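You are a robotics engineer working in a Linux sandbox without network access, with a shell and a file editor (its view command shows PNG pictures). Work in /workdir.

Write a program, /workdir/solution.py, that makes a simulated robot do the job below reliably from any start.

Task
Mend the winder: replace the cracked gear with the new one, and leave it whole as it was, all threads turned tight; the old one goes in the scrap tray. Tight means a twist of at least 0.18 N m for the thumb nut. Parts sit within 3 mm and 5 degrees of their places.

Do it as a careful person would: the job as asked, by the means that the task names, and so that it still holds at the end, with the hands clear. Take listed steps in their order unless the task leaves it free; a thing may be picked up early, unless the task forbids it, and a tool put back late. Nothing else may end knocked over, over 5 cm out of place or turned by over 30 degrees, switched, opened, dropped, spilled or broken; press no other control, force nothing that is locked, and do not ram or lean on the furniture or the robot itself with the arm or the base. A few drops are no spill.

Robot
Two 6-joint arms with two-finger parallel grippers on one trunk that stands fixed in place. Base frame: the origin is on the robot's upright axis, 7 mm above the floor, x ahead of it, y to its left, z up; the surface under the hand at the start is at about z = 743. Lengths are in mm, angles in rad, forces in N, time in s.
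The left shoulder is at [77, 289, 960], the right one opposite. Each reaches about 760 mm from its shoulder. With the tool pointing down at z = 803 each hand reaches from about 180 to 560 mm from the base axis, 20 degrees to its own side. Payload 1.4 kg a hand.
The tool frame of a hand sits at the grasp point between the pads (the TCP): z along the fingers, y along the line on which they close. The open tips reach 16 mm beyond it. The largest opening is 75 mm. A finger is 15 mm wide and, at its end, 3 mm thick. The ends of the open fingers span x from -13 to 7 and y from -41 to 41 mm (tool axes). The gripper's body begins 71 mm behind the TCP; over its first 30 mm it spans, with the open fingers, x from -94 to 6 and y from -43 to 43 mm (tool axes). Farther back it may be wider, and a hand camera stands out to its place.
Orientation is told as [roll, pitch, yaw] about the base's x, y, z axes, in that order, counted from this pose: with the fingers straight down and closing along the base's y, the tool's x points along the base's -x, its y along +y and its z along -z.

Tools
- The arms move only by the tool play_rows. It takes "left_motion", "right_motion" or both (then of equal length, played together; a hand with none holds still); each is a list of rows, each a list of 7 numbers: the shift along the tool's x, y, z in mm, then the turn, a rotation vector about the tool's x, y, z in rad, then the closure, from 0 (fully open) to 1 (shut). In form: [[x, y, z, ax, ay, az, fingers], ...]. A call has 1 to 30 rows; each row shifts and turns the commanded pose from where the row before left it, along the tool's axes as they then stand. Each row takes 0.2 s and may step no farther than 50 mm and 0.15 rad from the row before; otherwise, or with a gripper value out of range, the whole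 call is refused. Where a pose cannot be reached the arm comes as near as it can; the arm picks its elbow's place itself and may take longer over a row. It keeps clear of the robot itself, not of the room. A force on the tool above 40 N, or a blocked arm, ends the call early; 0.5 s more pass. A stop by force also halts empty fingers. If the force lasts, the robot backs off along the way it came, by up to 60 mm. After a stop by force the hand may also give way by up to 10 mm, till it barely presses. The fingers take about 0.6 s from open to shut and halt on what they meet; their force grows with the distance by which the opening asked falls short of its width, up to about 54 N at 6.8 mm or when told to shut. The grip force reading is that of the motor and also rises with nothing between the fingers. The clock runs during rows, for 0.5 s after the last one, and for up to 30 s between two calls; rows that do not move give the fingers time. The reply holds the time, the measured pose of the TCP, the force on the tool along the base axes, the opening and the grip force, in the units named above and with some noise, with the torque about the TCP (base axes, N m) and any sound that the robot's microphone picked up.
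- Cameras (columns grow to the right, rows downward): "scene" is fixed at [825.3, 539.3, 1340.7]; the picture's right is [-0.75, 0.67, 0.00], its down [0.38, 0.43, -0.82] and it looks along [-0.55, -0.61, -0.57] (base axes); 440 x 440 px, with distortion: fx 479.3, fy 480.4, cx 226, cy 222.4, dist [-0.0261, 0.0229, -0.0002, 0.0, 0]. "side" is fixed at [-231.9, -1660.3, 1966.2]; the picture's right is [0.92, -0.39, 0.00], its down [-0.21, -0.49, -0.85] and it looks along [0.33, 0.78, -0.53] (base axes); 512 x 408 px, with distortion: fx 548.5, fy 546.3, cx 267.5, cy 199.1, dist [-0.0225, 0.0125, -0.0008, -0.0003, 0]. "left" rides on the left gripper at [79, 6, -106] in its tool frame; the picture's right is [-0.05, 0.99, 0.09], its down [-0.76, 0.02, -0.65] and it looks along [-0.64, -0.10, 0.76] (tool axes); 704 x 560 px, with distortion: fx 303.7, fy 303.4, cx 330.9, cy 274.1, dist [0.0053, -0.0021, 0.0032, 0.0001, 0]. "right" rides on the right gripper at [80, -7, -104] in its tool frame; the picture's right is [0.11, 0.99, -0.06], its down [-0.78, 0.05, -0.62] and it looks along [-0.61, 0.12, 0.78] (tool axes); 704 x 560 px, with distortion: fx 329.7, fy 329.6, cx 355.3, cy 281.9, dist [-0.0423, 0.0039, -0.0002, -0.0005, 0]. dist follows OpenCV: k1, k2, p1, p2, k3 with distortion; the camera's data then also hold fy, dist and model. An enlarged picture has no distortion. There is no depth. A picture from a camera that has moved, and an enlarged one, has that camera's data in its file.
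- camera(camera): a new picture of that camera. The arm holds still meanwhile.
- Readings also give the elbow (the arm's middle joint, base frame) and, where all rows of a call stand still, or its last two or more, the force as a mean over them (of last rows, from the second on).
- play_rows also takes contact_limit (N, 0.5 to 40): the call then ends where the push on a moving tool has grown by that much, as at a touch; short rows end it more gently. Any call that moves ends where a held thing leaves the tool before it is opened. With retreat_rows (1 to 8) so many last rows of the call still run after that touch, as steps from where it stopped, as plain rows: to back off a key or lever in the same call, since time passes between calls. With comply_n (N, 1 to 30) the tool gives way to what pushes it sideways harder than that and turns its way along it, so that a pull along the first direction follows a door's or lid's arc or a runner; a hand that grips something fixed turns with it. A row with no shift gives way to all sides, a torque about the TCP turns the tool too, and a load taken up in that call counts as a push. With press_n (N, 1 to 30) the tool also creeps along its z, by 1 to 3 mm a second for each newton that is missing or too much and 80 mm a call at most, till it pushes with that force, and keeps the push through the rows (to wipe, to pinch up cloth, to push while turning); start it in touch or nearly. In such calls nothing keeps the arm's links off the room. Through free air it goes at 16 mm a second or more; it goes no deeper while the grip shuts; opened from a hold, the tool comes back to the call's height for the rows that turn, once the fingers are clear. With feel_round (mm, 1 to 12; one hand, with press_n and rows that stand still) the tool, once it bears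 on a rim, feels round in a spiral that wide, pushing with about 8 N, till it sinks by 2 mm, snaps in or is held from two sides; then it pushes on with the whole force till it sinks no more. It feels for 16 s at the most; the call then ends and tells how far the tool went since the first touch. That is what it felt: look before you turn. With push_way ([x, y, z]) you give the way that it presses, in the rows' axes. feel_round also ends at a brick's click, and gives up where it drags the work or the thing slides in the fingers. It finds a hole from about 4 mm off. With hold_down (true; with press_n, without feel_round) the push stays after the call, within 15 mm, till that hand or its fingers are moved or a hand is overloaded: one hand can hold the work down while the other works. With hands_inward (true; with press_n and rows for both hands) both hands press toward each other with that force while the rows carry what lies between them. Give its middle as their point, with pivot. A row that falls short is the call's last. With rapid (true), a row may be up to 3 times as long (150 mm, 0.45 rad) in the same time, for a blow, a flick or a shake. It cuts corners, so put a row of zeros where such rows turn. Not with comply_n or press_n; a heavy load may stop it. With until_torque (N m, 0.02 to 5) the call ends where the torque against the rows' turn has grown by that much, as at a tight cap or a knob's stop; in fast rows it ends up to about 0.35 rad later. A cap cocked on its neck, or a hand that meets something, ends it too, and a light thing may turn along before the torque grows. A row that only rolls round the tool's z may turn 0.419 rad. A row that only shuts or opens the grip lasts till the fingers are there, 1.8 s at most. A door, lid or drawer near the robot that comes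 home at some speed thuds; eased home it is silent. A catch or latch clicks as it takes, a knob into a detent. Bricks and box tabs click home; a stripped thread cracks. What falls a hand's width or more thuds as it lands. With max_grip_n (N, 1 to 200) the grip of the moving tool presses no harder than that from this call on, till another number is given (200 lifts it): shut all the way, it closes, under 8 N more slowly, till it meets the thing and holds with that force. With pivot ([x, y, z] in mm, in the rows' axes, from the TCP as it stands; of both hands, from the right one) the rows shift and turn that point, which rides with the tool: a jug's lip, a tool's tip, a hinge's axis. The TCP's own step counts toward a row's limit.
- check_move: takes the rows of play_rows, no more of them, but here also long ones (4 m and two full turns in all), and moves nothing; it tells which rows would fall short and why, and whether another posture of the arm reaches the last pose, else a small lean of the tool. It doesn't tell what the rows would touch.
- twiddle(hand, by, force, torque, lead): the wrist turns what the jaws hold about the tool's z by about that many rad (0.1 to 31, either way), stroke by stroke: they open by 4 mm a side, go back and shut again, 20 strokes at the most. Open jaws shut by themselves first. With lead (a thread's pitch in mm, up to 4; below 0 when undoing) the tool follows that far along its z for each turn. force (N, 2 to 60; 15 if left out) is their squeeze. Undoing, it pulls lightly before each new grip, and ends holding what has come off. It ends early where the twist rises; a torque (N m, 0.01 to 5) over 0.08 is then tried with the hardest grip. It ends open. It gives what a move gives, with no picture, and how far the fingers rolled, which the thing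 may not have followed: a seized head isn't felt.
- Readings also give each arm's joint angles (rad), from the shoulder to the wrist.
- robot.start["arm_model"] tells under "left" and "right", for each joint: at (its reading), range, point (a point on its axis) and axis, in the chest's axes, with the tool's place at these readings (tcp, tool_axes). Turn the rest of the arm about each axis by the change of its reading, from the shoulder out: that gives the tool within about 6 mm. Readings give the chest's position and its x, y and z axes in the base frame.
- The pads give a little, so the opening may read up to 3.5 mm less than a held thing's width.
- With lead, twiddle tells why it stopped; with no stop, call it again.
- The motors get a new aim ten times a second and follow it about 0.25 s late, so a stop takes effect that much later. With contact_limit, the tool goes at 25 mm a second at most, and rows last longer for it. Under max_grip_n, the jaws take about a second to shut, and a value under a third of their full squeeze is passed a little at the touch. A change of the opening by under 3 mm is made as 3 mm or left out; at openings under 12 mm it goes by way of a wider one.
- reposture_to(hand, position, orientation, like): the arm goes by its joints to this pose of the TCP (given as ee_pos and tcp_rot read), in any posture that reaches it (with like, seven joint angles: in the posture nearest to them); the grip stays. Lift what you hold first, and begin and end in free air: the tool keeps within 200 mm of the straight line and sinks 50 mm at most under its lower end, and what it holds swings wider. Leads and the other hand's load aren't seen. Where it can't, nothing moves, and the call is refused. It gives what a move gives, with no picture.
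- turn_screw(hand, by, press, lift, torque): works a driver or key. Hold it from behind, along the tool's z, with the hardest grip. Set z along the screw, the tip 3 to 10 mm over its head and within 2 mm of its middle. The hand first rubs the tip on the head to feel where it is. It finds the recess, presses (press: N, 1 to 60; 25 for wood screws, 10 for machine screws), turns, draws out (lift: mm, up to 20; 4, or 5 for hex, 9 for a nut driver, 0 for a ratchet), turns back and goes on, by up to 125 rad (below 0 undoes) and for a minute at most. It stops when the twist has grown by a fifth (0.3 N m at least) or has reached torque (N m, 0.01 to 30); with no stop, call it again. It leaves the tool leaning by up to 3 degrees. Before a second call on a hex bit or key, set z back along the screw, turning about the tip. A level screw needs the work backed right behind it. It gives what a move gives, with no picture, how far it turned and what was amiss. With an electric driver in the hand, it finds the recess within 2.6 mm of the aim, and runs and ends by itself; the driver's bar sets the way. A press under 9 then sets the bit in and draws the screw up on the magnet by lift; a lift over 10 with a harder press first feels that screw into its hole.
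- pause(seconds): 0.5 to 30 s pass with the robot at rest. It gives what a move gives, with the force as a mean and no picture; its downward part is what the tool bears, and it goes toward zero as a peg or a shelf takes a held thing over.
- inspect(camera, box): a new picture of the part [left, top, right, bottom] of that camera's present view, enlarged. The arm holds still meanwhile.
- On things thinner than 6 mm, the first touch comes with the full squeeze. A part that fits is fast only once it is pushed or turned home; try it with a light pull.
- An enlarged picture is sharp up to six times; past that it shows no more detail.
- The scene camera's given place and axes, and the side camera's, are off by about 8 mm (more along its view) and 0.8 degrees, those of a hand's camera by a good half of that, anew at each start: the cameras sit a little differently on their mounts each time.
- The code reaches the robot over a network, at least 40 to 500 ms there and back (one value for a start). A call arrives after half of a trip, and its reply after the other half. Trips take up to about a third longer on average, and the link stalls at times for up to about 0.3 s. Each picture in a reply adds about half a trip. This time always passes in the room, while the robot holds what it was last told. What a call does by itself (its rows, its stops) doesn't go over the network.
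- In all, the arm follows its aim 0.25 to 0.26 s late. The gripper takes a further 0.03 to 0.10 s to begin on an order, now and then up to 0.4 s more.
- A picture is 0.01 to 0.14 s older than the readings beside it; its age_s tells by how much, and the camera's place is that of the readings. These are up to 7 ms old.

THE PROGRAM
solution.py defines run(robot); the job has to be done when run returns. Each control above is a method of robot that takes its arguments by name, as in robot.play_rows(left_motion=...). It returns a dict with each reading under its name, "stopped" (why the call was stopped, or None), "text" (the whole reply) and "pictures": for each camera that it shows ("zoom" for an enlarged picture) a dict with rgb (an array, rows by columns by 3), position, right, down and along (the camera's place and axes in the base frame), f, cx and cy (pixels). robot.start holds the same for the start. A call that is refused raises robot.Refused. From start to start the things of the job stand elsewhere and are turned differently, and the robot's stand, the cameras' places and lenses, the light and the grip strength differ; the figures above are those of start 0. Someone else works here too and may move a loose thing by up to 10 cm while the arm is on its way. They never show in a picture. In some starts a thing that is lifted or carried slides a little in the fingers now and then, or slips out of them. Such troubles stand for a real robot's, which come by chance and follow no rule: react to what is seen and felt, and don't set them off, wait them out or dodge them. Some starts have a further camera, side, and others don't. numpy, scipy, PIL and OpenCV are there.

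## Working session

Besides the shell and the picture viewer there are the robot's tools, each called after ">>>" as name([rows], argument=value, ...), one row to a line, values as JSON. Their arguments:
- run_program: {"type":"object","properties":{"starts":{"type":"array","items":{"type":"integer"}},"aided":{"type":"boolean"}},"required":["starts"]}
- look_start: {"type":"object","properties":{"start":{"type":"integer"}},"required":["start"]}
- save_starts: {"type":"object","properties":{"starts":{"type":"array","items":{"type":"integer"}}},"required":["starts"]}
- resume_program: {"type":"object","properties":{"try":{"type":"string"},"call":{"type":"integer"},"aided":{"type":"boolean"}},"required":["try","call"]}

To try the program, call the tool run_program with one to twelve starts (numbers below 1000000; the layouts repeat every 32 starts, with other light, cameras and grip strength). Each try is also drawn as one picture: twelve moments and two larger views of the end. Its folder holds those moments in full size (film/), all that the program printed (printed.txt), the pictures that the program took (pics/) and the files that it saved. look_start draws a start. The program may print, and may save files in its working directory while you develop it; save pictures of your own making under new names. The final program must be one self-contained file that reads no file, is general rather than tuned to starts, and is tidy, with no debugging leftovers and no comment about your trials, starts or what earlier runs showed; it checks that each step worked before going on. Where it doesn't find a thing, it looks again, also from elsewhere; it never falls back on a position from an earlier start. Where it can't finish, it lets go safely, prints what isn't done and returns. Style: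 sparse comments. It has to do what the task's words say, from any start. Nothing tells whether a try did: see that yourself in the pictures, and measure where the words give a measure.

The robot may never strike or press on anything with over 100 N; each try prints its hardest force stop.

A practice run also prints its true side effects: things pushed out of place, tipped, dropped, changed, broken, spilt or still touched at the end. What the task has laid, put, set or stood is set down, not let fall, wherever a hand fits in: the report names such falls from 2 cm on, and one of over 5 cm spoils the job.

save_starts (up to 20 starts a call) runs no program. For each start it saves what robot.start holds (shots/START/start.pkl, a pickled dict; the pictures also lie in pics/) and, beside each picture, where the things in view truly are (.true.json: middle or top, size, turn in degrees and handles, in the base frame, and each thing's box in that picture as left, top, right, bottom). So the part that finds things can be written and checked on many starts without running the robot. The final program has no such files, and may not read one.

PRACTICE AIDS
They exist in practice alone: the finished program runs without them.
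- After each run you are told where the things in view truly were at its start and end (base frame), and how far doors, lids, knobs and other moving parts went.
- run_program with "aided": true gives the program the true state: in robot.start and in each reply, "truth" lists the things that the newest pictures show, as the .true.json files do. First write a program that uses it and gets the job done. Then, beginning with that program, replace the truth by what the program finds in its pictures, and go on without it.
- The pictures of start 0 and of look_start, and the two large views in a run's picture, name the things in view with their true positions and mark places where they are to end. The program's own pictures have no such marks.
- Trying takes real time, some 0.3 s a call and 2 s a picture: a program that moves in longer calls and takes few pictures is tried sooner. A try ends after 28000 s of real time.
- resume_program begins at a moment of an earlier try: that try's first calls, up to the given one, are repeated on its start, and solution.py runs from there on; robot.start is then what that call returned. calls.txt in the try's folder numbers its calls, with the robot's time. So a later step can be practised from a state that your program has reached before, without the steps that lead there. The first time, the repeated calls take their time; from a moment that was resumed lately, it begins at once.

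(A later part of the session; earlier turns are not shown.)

```bash
cd /workdir && cat src/search.py
```

```text
def grid(xs, ys):
    return [at(x, y) for x in xs for y in ys]


def spun(poses, step, span=2 * np.pi):
    return [T @ at(yaw=a) for T in poses for a in np.linspace(0, span, int(np.ceil(span / step)), endpoint=False)]


def attitudes(count=130):
    return [at(yaw=2.4 * k) @ pose(rot([0, np.arccos(1 - (2 * k + 1) / count), 0])) for k in range(count)]


def ground(view, P):
    """Log colours at these points of the camera's frame, and which of them are in sight."""
    uv = view.project(P).astype(np.float32)
    free = cv2.remap(view.free, uv[..., 0], uv[..., 1], cv2.INTER_LINEAR)
    return np.log(view.colours(uv) + 20), (free > 0.99) & (P[..., 2] > 50)


def clutter(view, eye, table):
    """Which cells of the table are in sight, and on which something seems to lie."""
    colours, seen = ground(view, apply(eye, Terrain.points(table)))
    contrast = cv2.morphologyEx(colours, cv2.MORPH_GRADIENT, np.ones((3, 3))).max(2)
    return seen, cv2.morphologyEx((seen & (contrast > 0.16)).astype(np.uint8), cv2.MORPH_CLOSE, np.ones((9, 9))) > 0


def viewpoint(hand, point, height=200, back=130, turn=0.0, reach=500):
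    x, y, _ = point - hand.chain.foot
    swing, out = np.arctan2(y, x), np.clip(np.hypot(x, y) - back, 210, reach)
    T = tool(apply(at(*hand.chain.foot[:2], point[2] + height, swing), (out, 0, 0)), swing + turn, 0.05)
    return at(x=max(0, -clearance(T))) @ T


def framing(camera, point, radius):
    """Under 1 if a disc about the point is near and wholly in the picture."""
    P = apply(inv(camera), point + np.c_[circle(radius, n=8), np.zeros(8)])
    return max(np.max(np.abs(P[:, :2]) / P[:, 2:].clip(1) / (1.0, 0.8)), P[:, 2].mean() / 380)


class Search(Planner):
    """Finds the winder, the free table, and things that aren't where they were."""

    def stand_over(self, hand, T):
        self.rest(hand.other)
        self.travel(hand, T, True)

    def get_sight(self, hand, point, radius):
        """Gets a disc into the picture; near the robot's body it has to be seen from the side."""
        if framing(hand.camera, point, radius) > 1:
            back = max(30, 1.9 * radius - 120)
            sides = [viewpoint(hand, point - (0, way * back, 0), back + 120, 0, 1.3 * way) for way in (1, -1)]
            poses = [viewpoint(hand, point, back + 120, back)]
            poses += [T for T in sides if strain(hand, at(x=12) @ T, 0) < np.inf]
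            self.stand_over(hand, min(poses, key=lambda T: max(1.1, framing(T @ hand.mount, point, radius))))

    def lookouts(self, *points):
        for stand in ((150, 20, 0), (190, 120, 0.7), (190, 120, -0.7), (170, -50, 0)):
            for rank in range(2):
                for point in points:
                    hands = [h for h in self.hands if h.held] or self.hands
                    for hand in sorted(hands, key=lambda h: np.linalg.norm(point - h.chain.foot))[rank:rank + 1]:
                        if rank == 0 or np.linalg.norm((point - hand.chain.foot)[:2]) < 600:
                            self.stand_over(hand, viewpoint(hand, point, *stand))
                            yield hand

    def spot_winder(self, hand):
        view, was = hand.picture(), self.base.pose
        view.blank(self.hiders(hand, *[t for t in self.things if t is not hand.held]))
        places = [at(z=self.table) @ T for T in grid(range(280, 660, 110), range(-390, 400, 130))]
        for T in self.scan(hand, view, winder_sketch(), spun(places, 0.14), 75, 2, keep=8):
            self.move_winder(T)
            score, shift, *_ = self.match_winder(hand, view, self.base.middle, np.r_[[20] * 3, [0.05] * 3])
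            T = hand.camera @ shift @ inv(hand.camera) @ T
            if was is None:
                T = nudge(T, np.r_[0, 0, 0, np.cross(T[:3, 2], (0, 0, 1))], apply(hand.pose, hand.chain.wrist))
            self.move_winder(at(*T[:2, 3], (T if was is None else was)[2, 3], yaw_of(T)))
            if score > FAIR and self.look(hand, self.base):
                return True
        self.move_winder(was)
        return False

    def square_up(self, hand, thing):
        """Finds how a part is turned about its axis, by a gear's square, the cone's slit or the crank's ends."""
        count, play = {self.cone: (25, 0.1), self.crank: (100, 0.05), self.wheel: (20, 0.005)}.get(thing, (7, 0.005))
        view, eye = hand.picture(thing.middle, min(thing.radius, 60)), inv(hand.camera)
        slack = [0.5, 0.5, 0.5, 0.005, 0.005, play]
        guesses = [Guess(thing.shape[2:], eye @ thing.pose @ at(yaw=turn), slack, about=(0, 0, 28))
                   for turn in wrap(np.arange(count) * thing.period / count, thing.period)]
        for guess in guesses:
            refine(view, [guess], eye[:3, :3], self.hiders(hand, thing), reaches=(8, 4))
        best = max(guesses, key=lambda g: g.score)
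        log("square", np.array([g.score for g in guesses]))
        if best.score > GOOD:
            thing.pose = thing.pose @ at(yaw=yaw_of(inv(eye @ thing.pose) @ best.pose))

    def spot_in_hand(self, hand):
        """Finds a part that has slid far in the fingers."""
        thing, pad = hand.held, apply(hand.pose, (0, 0, 10))
        view = hand.picture(thing.middle - (0, 0, 10), thing.radius + 35)
        slid = [nudge(at(z=-down) @ thing.pose, np.r_[0, 0, 0, turn * hand.pose[:3, 1]], pad)
                for down in np.arange(0, thing.high[2] / 2, 7) for turn in np.arange(-6, 7) * 0.12]
        score, T = self.match(hand, view, thing, slid, 15, 0.3)
        log("IN HAND", score, gap(T, thing.pose) * DEG)
        if score > FAIR and np.linalg.norm(apply(T @ inv(thing.pose), pad) - pad) < 60:
            thing.pose, hand.grip = T, inv(hand.pose) @ T

    def ways_to_lie(self, thing, place):
        """Groups of poses that the thing may have about this place."""
        span = {self.old: np.pi / 7, self.new: np.pi / 7, self.nut: 0.1}.get(thing, thing.period)
        wide = (-45, 0, 45) if thing.large else (0,)
        on_winder = thing.askew and np.all(np.abs(apply(inv(self.base.pose), place)[:2]) < (170, 120))
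        places = [at(*place[:2], self.table) @ T for T in grid(wide, wide)]
        yield spun([at(z=z) @ T for T in places for z in ((0, 20, 40) if on_winder else (0,))], 0.14, span)
        if thing is self.bridge:
            rolls = [pose(rot([roll, 0, 0])) for roll in (-1, -0.5, 0.5, 1, np.pi / 2)]
            groups = [[R @ roll for R in spun([at()], 0.14)] for roll in rolls]
        else:
            groups = [spun(attitudes(), 0.35, 0.1 if thing is self.cone else span)]
        middles = [at(z=z) @ T for T in places for z in ((18, 42) if on_winder else (18,))]
        for turns in groups * thing.askew:
            yield [T @ R @ at(*-thing.centre) for T in middles for R in turns]

    def best_match(self, hand, view, thing, groups, reach, unseen):
        return max((self.match(hand, view, thing, starts, reach, unseen) for starts in groups), key=lambda fit: fit[0])

    def recognise(self, hand, thing, place):
        self.get_sight(hand, place, 0)
        view, was = hand.picture(place, thing.radius + 55), thing.pose
        view.blank(self.hiders(hand, thing, *[t for t in self.things if thing.askew and (t.seated or t is self.tray)]))
        score, T = self.best_match(hand, view, thing, self.ways_to_lie(thing, place), 35 if thing.large else 65, 0.3)
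        if score > FAIR:
            thing.pose = T
            self.get_sight(hand, thing.middle, thing.radius)
            view = hand.picture(thing.middle, thing.radius + 25)
            # The bridge looks much the same end for end, and shifted along itself.
            likes = spun([T @ at(x) for x in range(-56, 57, 28)], np.pi) if thing is self.bridge else [T]
            score, thing.pose = self.best_match(hand, view, thing, [[T] for T in likes], 25, 0.0)
            log("recognise", thing.name, round(score, 2), self.colour_fits(hand, view, thing), rel_str(self, thing))
            needed = SURE if thing.large or not self.in_sight(hand, thing) else GOOD
            if score > needed and self.colour_fits(hand, view, thing):
                self.size_up(hand, thing)
                return True
        thing.pose = was
        return False

    def colour_fits(self, hand, view, thing):
        """Tells like shapes apart: the scrap tray is bare steel, not green, and the cracked gear has yellowed."""
        T = inv(hand.camera) @ thing.pose
        if thing is self.tray:
            red, green, _ = view.colours(view.project(apply(T, [0.7 * thing.points])))[0].T
            return np.quantile((green - red) / (green + red + 20), 0.8) < 0.06
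        yellowed = view.warmth().colours(view.project(apply(T, [[thing.centre]]))).mean() > 170
        return thing not in (self.old, self.new) or yellowed == (thing is self.old)

    def size_up(self, hand, thing):
        """Notes how a thing lies that has just been found."""
        if thing.askew and tilt_of(thing.pose) < 0.15 and abs(thing.pose[2, 3] - self.table) < 8:
            self.level(hand, thing)
        thing.fallen = bool(thing.askew and tilt_of(thing.pose) > (0.6 if thing.neck else 0.1))
        if thing in (self.new, self.cone) and not thing.askew:
            self.square_up(hand, thing)

    def level(self, hand, thing):
        """Takes the thing as standing flat on the table, if that fits the picture."""
        found, eye = thing.pose, hand.camera[:3, 3]
        ray = found[:3, 3] - eye
        thing.pose, thing.askew = at(*eye + ray * (self.table - eye[2]) / ray[2], yaw_of(found)), False
        if thing is self.bridge and tilt_of(found) > 0.04 or not self.look(hand, thing):
            thing.pose, thing.askew = found, True

    def sweep(self, hand, thing, view):
        """Takes a close look at what lies unexplained on the table, the nearest first."""
        near = (self.base if thing.pose is None else thing).middle
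        view = copy(view)
        view.blank(self.hiders(hand, thing))
        spots = Terrain.points(self.table)[clutter(view, inv(hand.camera), self.table)[1] & self.top]
        reach = np.min([np.linalg.norm((spots - h.chain.foot)[:, :2], axis=1) for h in self.hands], 0)
        spots = spots[(np.linalg.norm(spots - near, axis=1) < 420) & (reach < 700)]
        for _ in range(5):
            close = []
            while len(spots) and np.sum(close) < thing.radius * 2.5:
                spots = np.delete(spots, np.flatnonzero(close), 0)
                first = spots[np.argsort(np.linalg.norm(spots - near, axis=1))[:1]]
                close = np.linalg.norm(spots - first, axis=1) < min(2 * thing.radius, 130)
            if not len(spots):
                break
            if self.recognise(hand, thing, spots[close].mean(0)):
                return True
            spots = spots[~close]
        return False

    def rummage(self, hand, thing):
        """Looks below where a part was last, then on the table, then on the winder and in the tray."""
        nooks = apply(self.base.pose, [(-80, 0, 0), (0, 0, 0), (80, 0, 0), (-60, 85, 0), (60, 85, 0)])
        nooks = sorted([*nooks, self.tray.pose[:3, 3]], key=lambda p: np.linalg.norm(p - thing.middle))
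        return (self.recognise(hand, thing, np.r_[thing.middle[:2], self.table + 10])
                or self.sweep(hand, thing, hand.picture())
                or any(self.recognise(hand, thing, place) for place in nooks))

    def find(self, thing):
        known = thing.pose is not None
        sides = apply(self.base.pose, [(230, 30, 0), (-230, 30, 0)])
        for k, hand in enumerate(self.lookouts(*([np.r_[thing.middle[:2], self.table]] if known else sides))):
            thing.askew |= k > 1 and thing in self.parts and known
            if thing is self.base:
                found = self.look(hand, thing) or self.spot_winder(hand)
            elif thing.askew:
                self.look(hand, self.base)
                found = self.rummage(hand, thing)
            else:
                self.look(hand, self.base)
                found = known and self.look(hand, thing, reach=20) or self.sweep(hand, thing, hand.picture())
            if found:
                thing.lost = False
                return
        raise Trouble(f"the {thing.name} can't be found")

    def take_stock(self, *points):
        """Makes sure that nobody has moved the loose things round these points."""
        for thing in filter(self.stands, [self.tray, *self.parts]):
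            if np.linalg.norm((points - thing.middle)[:, :2], axis=1).min() < 150 + thing.radius:
                was, hands = thing.pose, sorted(self.hands, key=lambda h: np.linalg.norm(h.pose[:3, 3] - thing.middle))
                eyes = chain((h for h in hands if self.in_sight(h, thing)), islice(self.lookouts(thing.middle), 1))
                seen = any(self.look(hand, thing, reach=20) for hand in eyes)
                thing.pose = was
                if not seen:
                    raise Mishap(f"the {thing.name} isn't where it was", thing)

    def overview(self, hand):
        """Adds a whole picture to what is known of the table and of the leaflet that stands on it."""
        view = hand.picture()
        view.blank(self.hiders(hand, self.leaflet))
        self.overviews.append((view, inv(hand.camera)))
        self.place_leaflet(*self.overviews[-1])
        self.map_table()
        return view

    def place_leaflet(self, view, eye):
        """Takes the pose behind the winder at whose rim the overviews so far step up most to white."""
        self.sheets = self.sheets or [self.base.pose @ at(y=150, yaw=a) for a in np.arange(-0.5, 0.5, 0.02)]
        places = np.array([(x, y, 0) for x in range(-170, 171, 5) for y in range(-90, 101, 4)])
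        P, votes = places[:, None] + np.r_[leaflet_rim(-5), leaflet_rim(5)], []
        for T in self.sheets:
            colours, seen = ground(view, apply(eye @ T, P))
            step = np.subtract(*np.hsplit(colours.min(2), 2)) * np.logical_and(*np.hsplit(seen, 2))
            votes.append(np.clip(step / 0.2, -1, 1).sum(1))
        self.votes = self.votes + np.array(votes)
        turn, place = np.unravel_index(self.votes.argmax(), self.votes.shape)
        if self.votes.max() > 25:
            self.leaflet.pose = self.sheets[turn] @ at(*places[place])

    def table_edge(self):
        """The line nearest to the winder along which the colour steps in all overviews, as a frame."""
        y, x = np.mgrid[-60:-330:-2, -400:401:8]
        frames = [self.base.pose @ at(yaw=a) for a in np.arange(-0.6, 0.6, 0.009)]
        votes = 0
        for view, eye in self.overviews:
            lines = []
            for T in frames:
                colours, seen = ground(view, apply(eye @ T, np.dstack([x, y, 0 * x])))
                seen = seen[4:] & seen[:-4]
                steps = np.clip(colours[4:] - colours[:-4], -0.12, 0.12) * seen[..., None]
                lines.append(np.linalg.norm(steps.sum(1), axis=1) / (seen.sum(1) + 25))
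            votes = votes + cv2.dilate(np.array(lines), np.ones((3, 3)))
        first = np.argmax(votes.max(0) >= 0.75 * votes.max())
        votes[:, first + 4:] = 0
        turn, row = np.unravel_index(votes.argmax(), votes.shape)
        return frames[turn] @ at(y=y[row + 2, 0])

    def map_table(self):
        cells = Terrain.points(self.table)
        self.top = apply(inv(self.table_edge()), cells)[..., 1] > 8
        # Known things are kept clear by their shapes; their edges and shadows don't count as clutter.
        bare = Terrain(self.known(self.leaflet, *[hand.held for hand in self.hands]), 0, 14).grid > 0
        for view, eye in self.overviews:
            seen, busy = clutter(view, eye, self.table)
            bare |= cv2.erode((seen & ~busy).astype(np.uint8), np.ones((5, 5))) > 0
        labels = cv2.connectedComponents((bare & self.top).astype(np.uint8), connectivity=4)[1]
        beside = np.all(np.abs(apply(inv(self.base.pose), cells)[..., :2]) < (150, 90), 2)
        self.bare = np.isin(labels, labels[beside & (labels > 0)])

    def survey(self):
        for hand in self.hands:
            self.check_mount(hand)
            hand.open(3)
        if not any(self.spot_winder(hand) for hand in chain(self.hands, self.first_lookouts())):
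            raise Trouble("the winder can't be found")
        for hand in self.hands:
            if self.look(hand, self.base):
                self.overview(hand)
        for hand, side in zip(self.hands, (-1, 1)):
            self.stand_over(hand, viewpoint(hand, apply(self.base.pose, (side * 170, 20, 0)), back=90, reach=440))
            hand.feel_friction()
            self.look(hand, self.base)
            view = self.overview(hand)
            for thing in (self.tray, self.new):
                thing.lost = thing.pose is None and not self.sweep(hand, thing, view)
        self.look_round()

    def look_round(self):
        for hand, side in zip(self.hands[::-1], (1, -1)):
            self.stand_over(hand, viewpoint(hand, apply(self.base.pose, (side * 230, 20, 0)), 170, 40, -0.6 * side))
            self.look(hand, self.base)
            self.overview(hand)

    def first_lookouts(self):
        for ahead, turn in ((60, 0.5), (0, -1.0), (50, 0.5)):
            for hand in self.hands:
                self.travel(hand, nudge(hand.pose, np.array([ahead, 0, 0, 0, 0, turn])))
                yield hand
```

```bash
cd /workdir && cat src/plan.py
```

```text
SIGHT_LINES = np.concatenate([np.linspace((80, 0, -105), (20, y, -20), 30) for y in (-12, 0, 12)])
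Plan = namedtuple("Plan", "cost hand grasp jaws goal")
Stroke = namedtuple("Stroke", "hand grasp low high")


def grasp_on(handle, yaw, lean):
    G = tool((0, 0, 0), yaw, lean)
    pad, tips = apply(G, (-min(8 * abs(lean), 2.5), 0, 11)), apply(G, [(-7.2, 0, 16), (5.1, 0, 16)])
    return at(handle.x - pad[0], handle.y - pad[1], handle.z - tips[:, 2].min()) @ G


def edge_grasps(bar, spare):
    """Grasps on a bar that has rolled: by its sides, by two opposite edges, or by its faces."""
    for k, handle in enumerate(bar.handles):
        for roll in (*np.arange(-3, 4) / 4, np.pi / 2, -np.pi / 2):
            rise, width = bar.high[1] * abs(np.sin(roll)), (bar.high - bar.low)[1:] @ np.abs(rot([roll, 0, 0])[1, 1:])
            edges = Handle(0, 0, -max(3, 1 + rise) if abs(roll) < 1 else 8, width)
            for yaw in (0, np.pi):
                for lean in np.arange(-2, 4) * 0.25:
                    G = pose(rot([roll, 0, 0]), bar.centre + (handle.x, 0, 0)) @ grasp_on(edges, yaw, lean)
                    if (tilt := tilt_of(bar.pose @ G @ pose(DOWN))) < 0.9:
                        yield k / 2 + tilt ** 2 + np.sin(2 * roll) ** 2, G, edges.jaws(spare)


def grasps_on(thing, cramped):
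    """All grasps, each with its cost and the jaws' widths. The awkward ones serve only to get out of a tight place."""
    spare = 12 if cramped else 24
    if thing.askew and not thing.neck:
        return edge_grasps(thing, spare)
    if thing.fallen:
        (x, y, _), neck = thing.pose[:3, 2], np.array(thing.neck[:3])
        grasps = [inv(thing.pose) @ tool(apply(thing.pose, neck), np.arctan2(y, x) + flip, lean) @ at(z=-10)
                  for flip in (0, np.pi) for lean in np.arange(-4, 6) * 0.15]
        return [(tilt_of(G @ pose(DOWN)) + 2 * abs(roll), nudge(G, np.r_[[0] * 5, roll], neck), thing.neck.jaws(spare))
                for G in grasps for roll in (0, -0.35, 0.35)[:1 + 2 * cramped]]
    yaws = np.arange(24) * np.pi / 12 if thing.neck else (0, np.pi)
    leans = [*np.arange(-5, 6) * 0.15, 0.82, 0.88] if cramped else np.arange(-1, 6) * 0.15
    return [(k + 2 * (lean - 0.25) ** 2, grasp_on(handle, yaw, lean), handle.jaws(spare))
            for k, handle in enumerate(thing.handles if cramped else thing.handles[:1 if thing.neck else 3])
            for yaw in yaws for lean in leans]


def room_for(opening):
    return np.r_[hand_points(opening), SIGHT_LINES]


def strain(hand, T, rise, least=0.08):
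    """How awkward a tool pose is for the arm; infinite if it can't rise that far from there."""
    cost = 0.0
    for z in (rise, 0):
        q = hand.joints(at(z=z) @ T, 1)
        room = hand.chain.room(q)
        if room < least:
            return np.inf
        cost += 0.015 / room + 0.06 * q[5] ** 2 + 0.15 * q[4] ** 2
    ahead = clearance(hand.chain.forward(q))
    balks = sum(np.linalg.norm(gap(T, B) / ([28] * 3 + [0.29] * 3)) < 1 for B in hand.balked)
    return cost + 2 / ahead + balks if ahead > 80 * least else np.inf


def rough_plans(thing, choices, sites):
    """Batches of plans for those sites that seem within reach, ever sparser as they get worse."""
    pairs, found = [pair for pair in product(choices, sites) if len(pair[1][1])], [np.zeros((0, 5))]
    for k, ((own, hand, grasp, *_), (T, places, cost)) in enumerate(pairs):
        offset = hand.joints(thing.pose @ grasp, 1) - hand.chain.solve(thing.pose @ grasp)
        low, high = (hand.chain.solve(at(z=z) @ T @ grasp, places) + offset for z in (0, 60))
        x, y, _ = (places + apply(T @ grasp, hand.chain.wrist) - hand.chain.foot).T
        fits = (hand.chain.room(np.array([low, high])).min(0) > 0.05) & (places[:, 0] + clearance(T @ grasp) > -15)
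        # A part that stays lying has to lie across the arm, where the wrist can tip it.
        fits &= (tilt_of(T) <= thing.steady) | (np.abs(x * T[0, 2] + y * T[1, 2]) < 0.2 * np.hypot(x, y))
        cost = cost + own + 0.06 * low[:, 5] ** 2 + (np.hypot(x, y) / 500 - 0.66) ** 2
        found.append(np.column_stack([cost, np.full(len(cost), k), places])[fits])
    found = np.concatenate(found)
    ranks = np.unique(np.geomspace(100, 100 + len(found), 3000).round().astype(int))[:-1] - 100
    for batch in np.array_split(found[np.argsort(found[:, 0])[ranks]], 20):
        picks = [(cost, *pairs[int(k)], place) for cost, k, *place in batch]
        yield [choice._replace(cost=cost, goal=at(*place) @ site[0]) for cost, choice, site, place in picks]


class Planner(Sight):
    """Chooses hands, grasps, places and ways."""

    def __init__(self, robot):
        super().__init__(robot)
        self.overviews, self.sheets, self.votes, self.top, self.bare = [], [], 0, None, None

    def options(self, thing, T, choices=None, cramped=False):
        """The ways to hold the thing at this pose, the easiest first."""
        if choices is None:
            own = Terrain([thing], -np.inf, 2)
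            choices = [Plan(cost, hand, G, jaws, T) for cost, G, jaws in grasps_on(thing, cramped)
                       if own.depth(apply(thing.pose @ G, hand_points(jaws.opening))) < 0 for hand in self.hands]
        # Held far from its middle, the bridge cants and jams on the shafts.
        if thing is self.bridge and T[2, 3] > self.table + 25:
            choices = [p for p in choices if abs(p.grasp[0, 3]) < 45]
        held = bool(self.holder(thing))
        others = Terrain(self.known(thing), self.table, 2 if cramped else 6)
        rise = 20 if cramped else max(thing.high[2] - thing.handles[0].z, thing.depth) + 15
        sunk = max(3 * thing.askew, self.table - thing.bottom(T)) + 3 * held
        found = []
        for cost, hand, grasp, jaws, _ in choices:
            cost += strain(hand, T @ grasp, rise, 0.04 if held or cramped else 0.08)
            if cost < np.inf and others.depth(apply(T @ grasp, room_for(jaws.opening))) < 1 + sunk:
                found.append(Plan(cost, hand, grasp, jaws, T))
        return sorted(found, key=lambda p: p.cost)

    def holds(self, thing, cramped=False):
        if hand := self.holder(thing):
            return [Plan(0, hand, inv(hand.grip), thing.jaws, thing.pose)]
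        return self.options(thing, thing.pose, None, cramped)

    def direct(self, thing, goals, choices, cramped=False):
        plans = [plan for goal in goals for plan in self.options(thing, goal, choices, cramped)]
        return min(plans, key=lambda p: p.cost, default=None)

    def in_one_go(self, thing, goals):
        return self.direct(thing, goals, self.holds(thing)) or self.direct(thing, goals, self.holds(thing, True), True)

    def next_leg(self, thing, goals):
        """A plan to one of the goals, or else to a place on the table from which there is one; and which of the two."""
        stops = self.spots(thing, (thing.pose[:3, 3] + goals[0][:3, 3]) / 2)
        for cramped, stops in zip((False, True), tee(stops)):
            if plan := self.direct(thing, goals, self.holds(thing, cramped), cramped):
                return plan, True
            for stop in stops:
                if self.direct(thing, goals, self.options(thing, stop.goal, None, cramped), cramped):
                    return stop, False
        return None, False

    def tray_spots(self):
        """Poses for a gear in the tray: in its middle, unless that is too far from the arm or too near to the body."""
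        way = min(((hand.chain.foot - self.tray.middle)[:2] for hand in self.hands), key=np.linalg.norm)
        shift = unit(way) * max(0, np.linalg.norm(way) - 600) + (max(0, TRUNK + 90 - self.tray.middle[0]), 0)
        x, y = np.clip(shift @ self.tray.pose[:2, :2], (-27, -13), (27, 13))
        return [self.tray.pose @ at(x, y, TRAY_FLOOR, k * np.pi / 4) for k in range(8)]

    def seats(self, thing):
        """The poses in which the thing fits the winder as its gears now stand."""
        wheel, gear = (yaw_of(inv(self.base.pose) @ t.pose) * t.seated for t in (self.wheel, self.new))
        spin = {self.new: wrap(-wheel * 40 / 14, np.pi / 7), self.crank: wrap(wheel, np.pi / 2),
                self.cone: wrap(gear, np.pi / 2)}
        turns = np.arange(0, 2 * np.pi - 0.01, thing.period or np.pi / 3)
        return [self.base.pose @ thing.seat @ at(yaw=turn + spin.get(thing, 0)) for turn in turns]

    def span(self, hand, grasp, terrain):
        """The widest turn that the hand can make on the thumb nut with this grasp."""
        seat, turns, P = self.base.pose @ self.nut.seat, np.arange(-16, 17) * 0.1, hand_points(46)
        x, y, _ = -apply(inv(seat), hand.chain.foot)
        grasp = at(yaw=np.arctan2(y, x) - yaw_of(grasp @ pose(DOWN))) @ grasp
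        poses = [seat @ at(yaw=turn) @ grasp for turn in turns]
        free = [strain(hand, T, 38) < np.inf and terrain.depth(apply(T, P)) < 0 for T in poses]
        runs = list(accumulate(free, lambda run, ok: (run + 1) * ok))
        last = int(np.argmax(runs))
        return Stroke(hand, grasp, turns[last] - 0.1 * (runs[last] - 1), turns[last])

    def stroke(self):
        terrain = Terrain(self.known(self.nut), self.table, 4)
        held = [(hand, inv(hand.grip)) for hand in self.hands if hand.held is self.nut]
        grasps = held or [(hand, grasp_on(self.nut.handles[0], 0, 0.1 * k)) for hand in self.hands for k in range(7)]
        strokes = [self.span(hand, grasp, terrain) for hand, grasp in grasps]
        best = max(strokes, key=lambda s: s.high - s.low - 1.2 * tilt_of(s.grasp @ pose(DOWN)))
        if best.high - best.low < (0 if held else 0.3):
            raise Trouble("no hand can turn the thumb nut")
        return best

    def lane(self, thing):
        """The tool poses at which a part is going to be taken up and put in its place."""
        goals = self.tray_spots() if thing is self.old else self.seats(thing)
        if plan := self.in_one_go(thing, goals):
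            return [plan.goal @ plan.grasp, thing.pose @ plan.grasp]
        return [T @ plan.grasp for T in (thing.pose, goals[0]) for plan in self.options(thing, T, None, True)[:1]]

    def reserved(self, thing):
        """Points that the hands and the bridge will need once this thing is out of the way."""
        with self.without(thing, *[t for t in self.parts if t.seated]):
            _, grasp, low, high = self.stroke()
            tools = [self.base.pose @ self.nut.seat @ at(yaw=turn) @ grasp for turn in np.arange(low, high, 0.2)]
            tools += [T for other in self.parts if other is not thing for T in self.lane(other)]
        P = [apply(T, room_for(60)) for T in tools]
        if self.bridge.seated and self.old.seated and thing is not self.bridge:
            with self.without(thing, *[t for t in self.parts if t.seated]):
                for plan in islice(self.spots(self.bridge), 1):
                    P += [apply(plan.goal @ plan.grasp, hand_points(60)), apply(plan.goal, self.bridge.points)]
        return np.concatenate(P)

    def spots(self, thing, near=None, stance=np.eye(4)):
        """Plans to put the thing on the table in this stance, the better ones first."""
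        stance, needed = at(z=-thing.bottom(stance)) @ stance, self.reserved(thing)
        for cramped, margin in ((False, 6), (True, 6), (True, 2)):
            choices = [p for p in self.holds(thing, cramped)
                       if apply(stance @ p.grasp, hand_points(p.jaws.opening))[:, 2].min() > -4]
            terrain = Terrain(self.known(thing), self.table - 4, 2 * margin - 1)
            sites = self.sites(thing, thing.middle if near is None else near, stance, margin, needed)
            for batch in rough_plans(thing, choices[::len(choices) // 40 + 1], list(sites)) if choices else ():
                plans = [p._replace(cost=p.cost + strain(p.hand, p.goal @ p.grasp, 60)) for p in batch
                         if terrain.depth(apply(p.goal @ p.grasp, room_for(p.jaws.opening))) < 0]
                yield from sorted([p for p in plans if p.cost < np.inf], key=lambda p: p.cost)[:1]

    def sites(self, thing, near, stance, margin, needed):
        """For each turn of the thing, the places where it fits and their costs. At need the bridge may overhang."""
        overhang = ~self.top & (Terrain.points(0)[..., 0] > TRUNK + 25) & (thing.large and margin < 6)
        bare = overhang | self.bare & (Terrain(self.known(thing), self.table, 0).grid < self.table + 1)
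        spare = np.ones_like(bare)
        spare[tuple(Terrain.cells(needed[needed[:, 2] < self.table + thing.high[2] + 10]).T[::-1])] = False
        bare, spare, inland = (2 * cv2.distanceTransform(m.astype(np.uint8), cv2.DIST_L2, 3).clip(0, 500)
                               for m in (bare, spare, self.top))
        places = apply(self.base.pose, [(x, y, 0) for x in range(-400, 401, 12) for y in range(-220, 130, 6)])
        inland = inland[tuple(Terrain.cells(places).T[::-1])]
        remote = np.linalg.norm((places - near)[:, :2], axis=1) / 500
        remote += np.maximum(TRUNK + 165 - places[:, 0], 90 - inland).clip(0) / 200
        for T in (at(yaw=yaw_of(self.base.pose) + k * np.pi / 24) @ stance for k in range(48)):
            u, v = np.moveaxis(Terrain.cells(places[:, None, :2] + thinned(apply(T, thing.points)[:, :2], 8)), 2, 0)
            room, clear = bare[v, u].min(1), spare[v, u].min(1)
            swing = abs(yaw_of(T @ inv(thing.pose))) * thing.large
            cost = remote + swing / 4 + 7 / (room + 2) + 5 / (clear + 3) + 2 * (clear < 13)
            fits = (room > margin) & (inland > 25 * thing.large)
            yield T, places[fits], cost[fits]

    def travel(self, hand, goal, high=False):
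        """Takes the hand and its load over all that is in the way, to just above the goal."""
        # The cone's taper lets it hang far lower once it slides.
        droop = 25 * (hand.held is self.cone and not self.cone.fallen)
        terrain = Terrain(self.known(hand.held), self.table + (90 if high and not hand.held else 10 - droop), 16)
        openings = float(hand.reading("width")), 75 * (1 - hand.closure), 0
        P = np.concatenate([hand_points(round(opening)) for opening in openings])
        if hand.held:
            P = np.r_[P, apply(hand.grip @ at(z=-droop), hand.held.points)]

        def lifted(T):
            for _ in range(20):
                T = at(x=max(0, -clearance(hand.chain.forward(hand.joints(T, 1))))) @ T
                T = at(z=max(0, terrain.depth(apply(T, P)) + 12)) @ T
                q = hand.joints(T, 2)
                if hand.chain.room(q) > 0.04:
                    return T
                T = nudge(T, np.r_[0, 0, 0, rot([0, 0, q[0]]) @ (0, -0.05, 0)])
            raise Trouble(f"the {hand.side} arm can't reach far enough")

        start, end = lifted(hand.pose), lifted(goal)
        if gap(start, hand.pose)[2] > 10 or hand.adrift:
            hand.glide(start, 8, learn=not hand.adrift)
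        if hand.adrift:
            hand.regain_aim()
        a, b = hand.joints(start), hand.joints(end)
        if np.abs(b - a).max() < 0.01:
            return
        n = int(np.max(np.abs(b - a) / (0.055, 0.06, 0.08, 0.1, 0.1, 0.11))) + 2
        across = [hand.model(q, hand.errors) for q in np.linspace(a, b, n + 1)]
        tops = maximum_filter1d([T[2, 3] + terrain.depth(apply(T, P)) + 17 for T in across], 3)
        across = [lifted(at(z=max(0, z - T[2, 3])) @ T) for z, T in zip(tops, across)]
        if not hand.follow(line(hand.pose, across[0], 12) + across + line(across[-1], end, 12)):
            hand.balked.append(goal)
            raise Mishap(f"the {hand.side} arm was stopped on its way")

    def rest(self, hand):
        side = np.sign(hand.chain.foot[1])
        goal = tool((255, 380 * side, self.table + 200), 0.35 * side, 0.1)
        if np.linalg.norm(gap(goal, hand.pose)[:3]) > 40:
            self.travel(hand, goal, True)
```

```bash
cd /workdir && cat src/job.py
```

```text
PITCH = 1.25
GRIP = 40
TIGHT = 0.18


class Job(Search):
    def watch(self, hand, thing):
        point = apply(thing.pose, (0, 0, min(thing.high[2] / 2, 25)))
        if self.look(hand, thing, point) or self.look(hand, thing, point, 2 * thing.radius + 30, 20):
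            return
        if thing is hand.held:
            self.spot_in_hand(hand)
            raise Mishap(f"the {thing.name} slid in the fingers")
        raise Mishap(f"the {thing.name} isn't seen", None if thing.seated else thing)

    def reach_for(self, hand, thing, grasp, *onward):
        def hover():
            self.rest(hand.other)
            hand.closure = 1 - thing.jaws.opening / 75
            self.travel(hand, thing.pose @ grasp, True)

        hover()
        self.take_stock(thing.middle, *onward)
        hover()
        self.travel(hand, thing.pose @ grasp)
        self.close_in(hand, thing, grasp)

    def close_in(self, hand, thing, grasp, slack=1.5):
        planned, learnt = thing.pose, (hand.friction, hand.bias)
        for k in range(6):
            self.watch(hand, thing)
            if np.linalg.norm(gap(thing.pose, planned)[:2]) > 9:
                raise Mishap(f"the {thing.name} isn't quite where it was")
            miss = gap(hand.pose, thing.pose @ grasp)
            log("reach miss", miss * DEG)
            if max(np.linalg.norm(miss[:2]), abs(miss[2])) < slack + 0.15 * k * k:
                return
            hand.settle(thing.pose @ grasp, max(miss[2], 12), learn=True)
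        hand.friction, hand.bias = learnt
        hand.balked.append(thing.pose @ grasp)
        raise Mishap(f"the fingers don't get round the {thing.name}")

    def grasp(self, hand, thing, force):
        if not -5 < hand.shut(force) - thing.jaws.width < 4:
            hand.open(thing.jaws.opening)
            hand.balked.append(hand.pose)
            raise Mishap(f"the fingers missed the {thing.name}")

    def take(self, hand, thing):
        hand.held, hand.grip, thing.seated = thing, inv(hand.pose) @ thing.pose, False

    def lift(self, hand, height):
        thing, start, goal = hand.held, hand.pose, at(z=height) @ hand.pose
        may_jam = thing is self.bridge and not thing.askew and thing.pose[2, 3] > self.table + 25
        for pull in (0, 4, 10, 18, 26):
            hand.glide(goal, 4, pull=pull)
            log("lift", pull, gap(goal, hand.pose) * DEG)
            if may_jam and not (self.look(hand, thing) and tilt_of(thing.pose) < 0.11):
                break
            if gap(goal, hand.pose)[2] < 12:
                return
        hand.glide(start, 4)
        hand.balked.append(start)
        self.release(hand)
        raise Mishap(f"the {thing.name} doesn't come free")

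    def pick(self, thing, plan):
        thing.jaws = plan.jaws
        self.reach_for(plan.hand, thing, plan.grasp, plan.goal[:3, 3])
        self.grasp(plan.hand, thing, GRIP)
        self.take(plan.hand, thing)
        self.lift(plan.hand, 18 + thing.depth * (thing.bottom(thing.pose) > self.table + 15))
        self.watch(plan.hand, thing)
        if thing is self.new and not thing.fallen:
            self.square_up(plan.hand, thing)
            self.take(plan.hand, thing)

    def release(self, hand):
        thing, hand.held = hand.held, None
        hand.relax()
        hand.open(thing.jaws.opening)

    def set_down(self, hand, goal):
        thing = hand.held
        self.travel(hand, goal @ inv(hand.grip))
        self.watch(hand, thing)
        bare, self.bare = self.bare, self.bare & (Terrain([thing], 0, 4).grid == 0)
        for push in (5, 9):
            hand.settle(at(z=1) @ goal @ inv(hand.grip), gap(thing.pose, goal)[2], push=push)
            log("set down", gap(thing.pose, goal) * DEG)
            self.watch(hand, thing)
            if gap(thing.pose, goal)[2] < push - 1:
                break
        else:
            raise Mishap(f"something is in the way of the {thing.name}")
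        self.bare = bare
        self.release(hand)
        thing.pose = at(*thing.pose[:2, 3], thing.bottom(thing.pose), yaw_of(thing.pose))
        thing.askew = thing.fallen = False
        if tilt_of(goal) > thing.steady:
            thing.pose, thing.askew, thing.fallen = goal, True, True
        self.travel(hand, hand.pose)
        self.watch(hand, thing)
        if thing is self.cone and not thing.fallen:
            self.square_up(hand, thing)

    def scrap(self, hand, goal):
        was = self.tray.pose
        self.travel(hand, at(z=90) @ goal @ inv(hand.grip))
        if not self.look(hand, self.tray, reach=20):
            self.find(self.tray)
        shift = gap(self.tray.pose, was)[:3]
        if np.linalg.norm(shift) > 30:
            raise Mishap("the scrap tray has been moved")
        self.set_down(hand, at(*shift) @ goal)

    def seat_near(self, thing, T):
        if thing is self.nut:
            return at(*(self.base.pose @ thing.seat)[:3, 3], yaw_of(T))
        return min(self.seats(thing), key=lambda seat: abs(yaw_of(inv(seat) @ T)))

    def line_up(self, hand, goal, height):
        """Comes down to this height over the seat until the held part arrives true. Returns the tool's aim."""
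        thing, free = hand.held, height > hand.held.depth
        for k in range(6 if free else 3):
            target = at(z=height) @ self.seat_near(thing, goal)
            hand.settle(target @ inv(hand.grip), 12 if free else 3, learn=free)
            self.watch(hand, thing)
            target = at(z=height) @ self.seat_near(thing, goal)
            miss = gap(thing.pose, target)
            log("line up", miss * DEG, (hand.friction * 1e3).round(), (hand.bias * 1e3).round())
            if np.linalg.norm(miss * (1, 1, 0.2, 20, 20, max(thing.high[0], 20) * bool(thing.period))) < 0.8 + 0.1 * k:
                break
        return target @ inv(hand.grip)

    def started(self, hand, goal):
        thing = hand.held
        hand.loosen(thing.middle, 0.3, 0.002)
        self.watch(hand, thing)
        miss = gap(thing.pose, self.seat_near(thing, goal))
        log("START ON", thing.name, miss * DEG, hand.reading("ft_force"))
        sunk, aside = (0.3, 1.6) if thing is self.nut else (3, 2)
        return miss[2] < thing.depth - sunk and np.linalg.norm(miss[:2]) < aside

    def start_on(self, hand, goal):
        """Gets the held part started on its shaft, feeling round for it if it lands beside."""
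        thing = hand.held
        for _ in range(3):
            self.travel(hand, self.seat_near(thing, goal) @ inv(hand.grip))
            self.watch(hand, thing)
            aim = self.line_up(hand, goal, thing.depth + 3)
            hand.settle(aim, 12, min(14, thing.depth + 2))
            if self.started(hand, goal):
                return
            hand.feel_round(at(z=-4) @ aim, 9, 3)
            if self.started(hand, goal):
                return
        raise Mishap(f"the {thing.name} doesn't go on")

    def push_home(self, hand, goal):
        thing = hand.held
        for push, turn in ((0, 0), (2, 0.04), (2, -0.04), (4, 0.1), (4, -0.1), (15, 0)):
            seat = self.seat_near(thing, goal)
            if turn:
                turn *= 0.2 if thing is self.bridge else 1
                hand.feel_round(seat @ at(z=gap(thing.pose, seat)[2] - 2, yaw=turn) @ inv(hand.grip), 7, push)
            hand.glide(seat @ at(z=-5, yaw=turn) @ inv(hand.grip), 3, pull=-push)
            hand.loosen(thing.middle, 0.3 + push / 4, 0.002 + push / 400)
            self.watch(hand, thing)
            log("push home", push, turn, gap(thing.pose, seat) * DEG, hand.reading("ft_force"))
            if gap(thing.pose, seat)[2] < 1.5:
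                return
        self.lift(hand, thing.depth + 18 - gap(thing.pose, seat)[2])
        raise Mishap(f"the {thing.name} doesn't go home")

    def turn(self, hand, thing, angle, pace=0.13, pitch=PITCH, **how):
        """Takes the hand round a part's shaft, along the thread. Tells whether it went all the way."""
        start, axis = hand.pose, apply(self.base.pose, thing.seat[:3, 3])
        step = np.array([0, 0, pitch / (2 * np.pi), 0, 0, 1])
        angles = np.linspace(0, angle, int(abs(angle) / pace) + 2)[1:]
        done = hand.follow([nudge(start, a * step, axis) for a in angles], **how)
        log("turn", round(angle, 2), done, gap(hand.pose, start)[:3], round(yaw_of(hand.pose @ inv(start)), 3), hand.reading("ft_torque"), hand.reading("ft_force"))
        hand.loosen(axis, 0.3, 0.003)
        return done

    def reset_gears(self, hand):
        """Turns the gears back, by the cone, to how they stood; a little beyond it takes up the square's play."""
        back = wrap(yaw_of(inv(self.cone.pose) @ self.base.pose), np.pi / 2)
        if abs(back) > 0.04:
            for angle in (back + 0.04 * np.sign(back), -0.04 * np.sign(back)):
                self.turn(hand, self.cone, angle, 0.02, 0)
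                self.watch(hand, self.cone)

    def fit(self, hand, goal):
        thing = hand.held
        self.start_on(hand, goal)
        if thing is self.new:
            self.line_up(hand, goal, 13)
        self.push_home(hand, goal)
        if thing is self.cone:
            self.reset_gears(hand)
        self.release(hand)
        self.travel(hand, hand.pose)
        thing.pose, thing.askew = self.seat_near(thing, goal), False
        seen = self.look(hand, thing) or self.look(hand, thing, radius=2 * thing.radius + 30)
        seat = self.seat_near(thing, goal)
        miss = gap(thing.pose, seat)
        log("FITTED", thing.name, miss * DEG)
        if not seen or miss[2] > 2.2 or np.linalg.norm(miss[:3]) > 4:
            thing.askew = True
            raise Mishap(f"the {thing.name} doesn't sit right", None if seen else thing)
        thing.pose, thing.seated = at(*seat[:3, 3], yaw_of(thing.pose)), True

    def move(self, thing, plan):
        if plan.hand.held is not thing:
            self.pick(thing, plan)
        self.set_down(plan.hand, plan.goal)

    def parking(self, thing):
        """A plan to stand the thing on the table; what is held already may be let go at a slight tilt."""
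        tilts = [(0, 0), *circle(0.25, n=8)] if self.holder(thing) else [(0, 0)]
        return next((p for tilt in tilts for p in self.spots(thing, stance=pose(rot([*tilt, 0])))), None)

    def park(self, thing):
        for _ in range(5):
            plan = self.parking(thing)
            if plan:
                return self.move(thing, plan)
            self.make_room(thing, [])
        raise Trouble(f"there is no room for the {thing.name}")

    def set_upright(self, thing):
        """Tips a fallen part up as far as the hand can, or else lays it so that it can."""
        for _ in range(4):
            tilt, R = tilt_of(thing.pose), thing.pose[:3, :3]
            rests = [*np.arange(0, min(tilt, thing.steady), 0.18), min(tilt, 1.95)]
            turns = [pose(rot(unit(np.cross(R[:, 2], (0, 0, 1))) * (tilt - rest)) @ R) for rest in rests]
            plans = [p for T in turns for p in islice(self.spots(thing, stance=T), 1)]
            plan = min(plans, key=lambda p: p.cost + 8 * tilt_of(p.goal), default=None)
            log("upright", tilt, plan and (tilt_of(plan.goal), tilt_of(plan.grasp @ pose(DOWN))))
            if plan:
                self.move(thing, plan)
            else:
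                self.make_room(thing, [])
            if not thing.fallen:
                return
        raise Trouble(f"the {thing.name} can't be stood up")

    def make_room(self, thing, goals):
        """Looks for more bare table, or else stands elsewhere the part that is most in the way of this one."""
        def ways(other):
            with self.without(other):
                return bool(self.in_one_go(thing, goals)), bool(self.parking(thing)), len(self.holds(thing))

        area = self.bare.sum()
        if not any(hand.held for hand in self.hands):
            self.look_round()
        if self.bare.sum() > area + 1000:
            return
        other = thing if self.holder(thing) else max([thing, *filter(self.stands, self.parts)], key=ways)
        plan = self.parking(other)
        if not plan:
            raise Trouble(f"there is no room to move the {thing.name}")
        self.move(other, plan)

    def bring(self, thing, goals, put):
        """Takes the thing to one of the goals, by way of the table if no one grasp serves."""
        for _ in range(8):
            plan, last = self.next_leg(thing, goals)
            if not plan:
                self.make_room(thing, goals)
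            elif not last:
                self.move(thing, plan)
            elif plan.hand.held is thing:
                return put(plan.hand, plan.goal)
            else:
                self.pick(thing, plan)
        raise Trouble(f"the {thing.name} doesn't get within reach of its place")

    def fetch_new(self):
        """Brings the new gear nearer if the arm needs so long a lane to it that the parts would find no room."""
        if min(np.linalg.norm((self.new.middle - hand.chain.foot)[:2]) for hand in self.hands) > 615:
            for plan in islice(self.spots(self.new, self.base.middle), 1):
                self.move(self.new, plan)

    def take_off(self, thing):
        if thing is self.nut and thing.seated:
            self.unscrew()
        if not self.stands(thing):
            self.park(thing)

    def scrap_old(self):
        if not self.scrapped():
            self.bring(self.old, self.tray_spots(), self.scrap)
        if not self.scrapped():
            raise Mishap("the cracked gear isn't in the tray")

    def read_turn(self, thing):
        hand = next(self.lookouts(thing.middle))
        self.look(hand, self.base, thing.middle, 90)
        self.square_up(hand, thing)
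        log("TURN OF", thing.name, rel_str(self, thing))
        return yaw_of(inv(self.base.pose) @ thing.pose)

    def turn_back(self, crank):
        """Turns the crank back if it has been knocked round, in as many goes as the hand needs."""
        for _ in range(6):
            back = -self.read_turn(crank)
            if abs(back) < 0.07:
                return
            plans, angle, play = self.holds(crank), 0, 0.06 * np.sign(back)
            for further in np.linspace(back / 8, back, 8):
                if not (left := self.options(crank, crank.pose @ at(yaw=further), plans)):
                    break
                plans, angle = left, further
            if not angle:
                return
            _, hand, grasp, crank.jaws, goal = plans[0]
            self.reach_for(hand, crank, grasp)
            self.grasp(hand, crank, GRIP)
            for turn in (angle + play, -play):
                self.turn(hand, crank, turn, 0.04, 0)
            crank.pose = goal
            hand.open(crank.jaws.opening)

    def refit(self, thing, hub=None):
        if hub:
            if self.holder(thing):
                self.park(thing)
            self.read_turn(hub)
        self.bring(thing, self.seats(thing), self.fit)

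    def refit_cone(self):
        """The cone goes on with the gears standing as at first; it comes off again if they turn meanwhile."""
        self.take_off(self.cone)
        self.turn_back(self.crank)
        self.refit(self.cone, self.new)
        if abs(self.read_turn(self.crank)) > 0.085:
            raise Mishap("the crank is turned out of its place")

    def nut_height(self):
        return gap(self.nut.pose, self.base.pose @ self.nut.seat)[2]

    def wind_back(self, hand, grasp, end):
        """Opens and goes back round the nut for a new stroke."""
        hand.open(46)
        if hand.adrift:
            hand.regain_aim()
        here = inv(self.nut.pose) @ hand.pose @ inv(grasp)
        if np.linalg.norm(here[:2, 3]) < 15 and here[2, 3] > -3:
            self.turn(hand, self.nut, end - yaw_of(here), 0.14, 0, pull=0.5)
        else:
            self.travel(hand, self.nut.pose @ at(yaw=end) @ grasp)
        self.close_in(hand, self.nut, at(yaw=end) @ grasp, 2.2)

    def comes_off(self, hand):
        """Tries the held thumb nut with a light pull."""
        start, height = hand.pose, self.nut_height()
        hand.glide(at(z=13) @ start, 4)
        self.watch(hand, self.nut)
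        log("pull", gap(hand.pose, start) * DEG, height, self.nut_height())
        off = self.nut_height() > height + 3
        hand.glide(at(z=26 * off) @ start, 4)
        return off

    def unscrew(self):
        nut = self.nut
        hand, grasp, low, high = self.stroke()
        log("stroke", hand.side, low, high, tilt_of(grasp @ pose(DOWN)))
        rise = PITCH * (high - low) / (2 * np.pi)
        self.reach_for(hand, nut, at(yaw=low) @ grasp)
        for risen in np.arange(rise, 14, rise):
            self.grasp(hand, nut, GRIP)
            self.turn(hand, nut, high - low)
            nut.pose = on_stud = nut.pose @ at(z=rise)
            if max(risen, self.nut_height()) > 6.5:
                self.take(hand, nut)
                try:
                    nut.seated = not self.comes_off(hand)
                except Mishap:
                    nut.seated = self.nut_height() < 11
                if not nut.seated:
                    return self.watch(hand, nut)
                hand.held, nut.pose = None, on_stud
            self.wind_back(hand, grasp, low)
        raise Trouble("the thumb nut doesn't come off")

    def start_nut(self, hand, _):
        nut = self.nut
        _, grasp, low, high = self.stroke()
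        hand.grip = inv(grasp)
        self.start_on(hand, self.base.pose @ nut.seat @ at(yaw=high))
        self.turn(hand, nut, low - high, pull=-2)
        try:
            if (not self.started(hand, nut.pose) or self.nut_height() > 7.3) and self.comes_off(hand):
                raise Mishap("the thumb nut doesn't take the thread")
        finally:
            if hand.held and self.nut_height() < 12:
                self.release(hand)

    def twist(self, hand, steps, press=0.0, limit=np.inf):
        """Turns the hand on round the stud in small steps, up to a limit of the twist. Returns the twist."""
        start, axis, twists = hand.pose, self.nut.pose[:3, 3], [0.0]
        while len(twists) <= steps and np.mean(twists[-3:]) < limit:
            goal = nudge(start, np.r_[0, 0, 0, 0, 0, -0.015 * len(twists)], axis)
            hand.play([hand.joints(goal) + hand.lead(0, -press)] * 3)
            twists.append(hand.reading("ft_torque")[2])
        log("TWIST", np.array(twists), round(yaw_of(hand.pose @ inv(start)), 3), gap(hand.pose, start)[:3], hand.reading("ft_force"))
        return np.mean(twists[-3:])

    def tighten(self, hand):
        """Tells whether the twist, less the empty hand's, got well past the mark. The press keeps the winder still."""
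        idle = max(self.twist(hand, 8), 0.05)
        self.grasp(hand, self.nut, 200)
        twist = self.twist(hand, 30, 10, idle + 1.9 * TIGHT) - idle
        hand.relax()
        hand.loosen(self.nut.middle, 1, 0.03)
        return twist > 1.4 * TIGHT

    def screw_on(self):
        nut = self.nut
        if self.holder(nut) or np.linalg.norm(gap(nut.pose, self.base.pose @ nut.seat)[:2]) > 5:
            self.bring(nut, self.seats(nut), self.start_nut)
        nut.pose, nut.seated, nut.askew = self.base.pose @ nut.seat @ at(z=self.nut_height()), True, False
        hand, grasp, low, high = self.stroke()
        self.reach_for(hand, nut, at(yaw=high) @ grasp)
        for _ in range(int(70 / (high - low)) + 3):
            self.grasp(hand, nut, 10)
            snug = not self.turn(hand, nut, low - high, pull=-1, until_torque=0.1)
            self.wind_back(hand, grasp, np.clip(0.3, low + 0.3, high) if snug else high)
            log("NUT HEIGHT", self.nut_height())
            if snug:
                tight = self.nut_height() < 2.5 and self.tighten(hand)
                self.wind_back(hand, grasp, high)
                if tight:
                    return
        raise Trouble("the thumb nut doesn't come tight")

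    def check_all(self):
        self.take_stock(self.tray.middle)
        self.scrap_old()
        for thing in (self.nut, self.bridge, self.crank, self.cone):
            eyes = chain((h for h in self.hands if self.in_sight(h, thing)), self.lookouts(self.base.middle))
            if not any(self.look(hand, thing) for hand in eyes):
                raise Trouble(f"the {thing.name} isn't seen in its place")

    def clear_hands(self):
        for hand in self.hands:
            if hand.held:
                self.park(hand.held)
            elif hand.closure == 1:
                hand.relax()
                hand.open(hand.reading("width") + 20)
        for hand in self.hands:
            self.rest(hand)

    def let_go(self):
        """Lowers what a hand still holds until it rests on something, and opens."""
        for hand in self.hands:
            if hand.held:
                hand.glide(at(z=self.table - 5 - hand.held.pose[2, 3]) @ hand.pose, contact_limit=12)
                self.release(hand)
                hand.glide(at(z=90) @ hand.pose)

    def persist(self, step, *things):
        for tries_left in range(6, -1, -1):
            try:
                for thing in self.things:
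                    if thing.lost:
                        self.find(thing)
                for thing in self.parts:
                    if thing.fallen and not (thing is self.old and self.scrapped()):
                        self.set_upright(thing)
                return step(*things)
            except (Mishap, self.robot.Refused) as mishap:
                log("MISHAP", mishap)
                if not tries_left:
                    raise Trouble(mishap) from mishap

    def steps(self):
        return [("find the winder", self.survey),
                ("fetch the new gear", self.fetch_new),
                ("take off the cone", self.take_off, self.cone),
                ("take off the crank", self.take_off, self.crank),
                ("take off the thumb nut", self.take_off, self.nut),
                ("take off the bridge", self.take_off, self.bridge),
                ("put the cracked gear in the scrap tray", self.scrap_old),
                ("fit the new gear", self.refit, self.new),
                ("put back the bridge", self.refit, self.bridge),
                ("screw on the thumb nut", self.screw_on),
                ("put back the crank", self.refit, self.crank, self.wheel),
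                ("put back the cone", self.refit_cone),
                ("check the work", self.check_all),
                ("take the hands clear", self.clear_hands)]


def run(robot):
    job = Job(robot)
    steps = job.steps()
    for k, (_, *step) in enumerate(steps):
        try:
            job.persist(*step)
        except Exception as trouble:
            print(f"Stopped because {trouble}. Not done: {', '.join(name for name, *_ in steps[k:-1])}.")
            for way_out in (job.clear_hands, job.let_go):
                with suppress(Exception):
                    way_out()
            return
    print("The winder is mended and the cracked gear lies in the scrap tray.")
```

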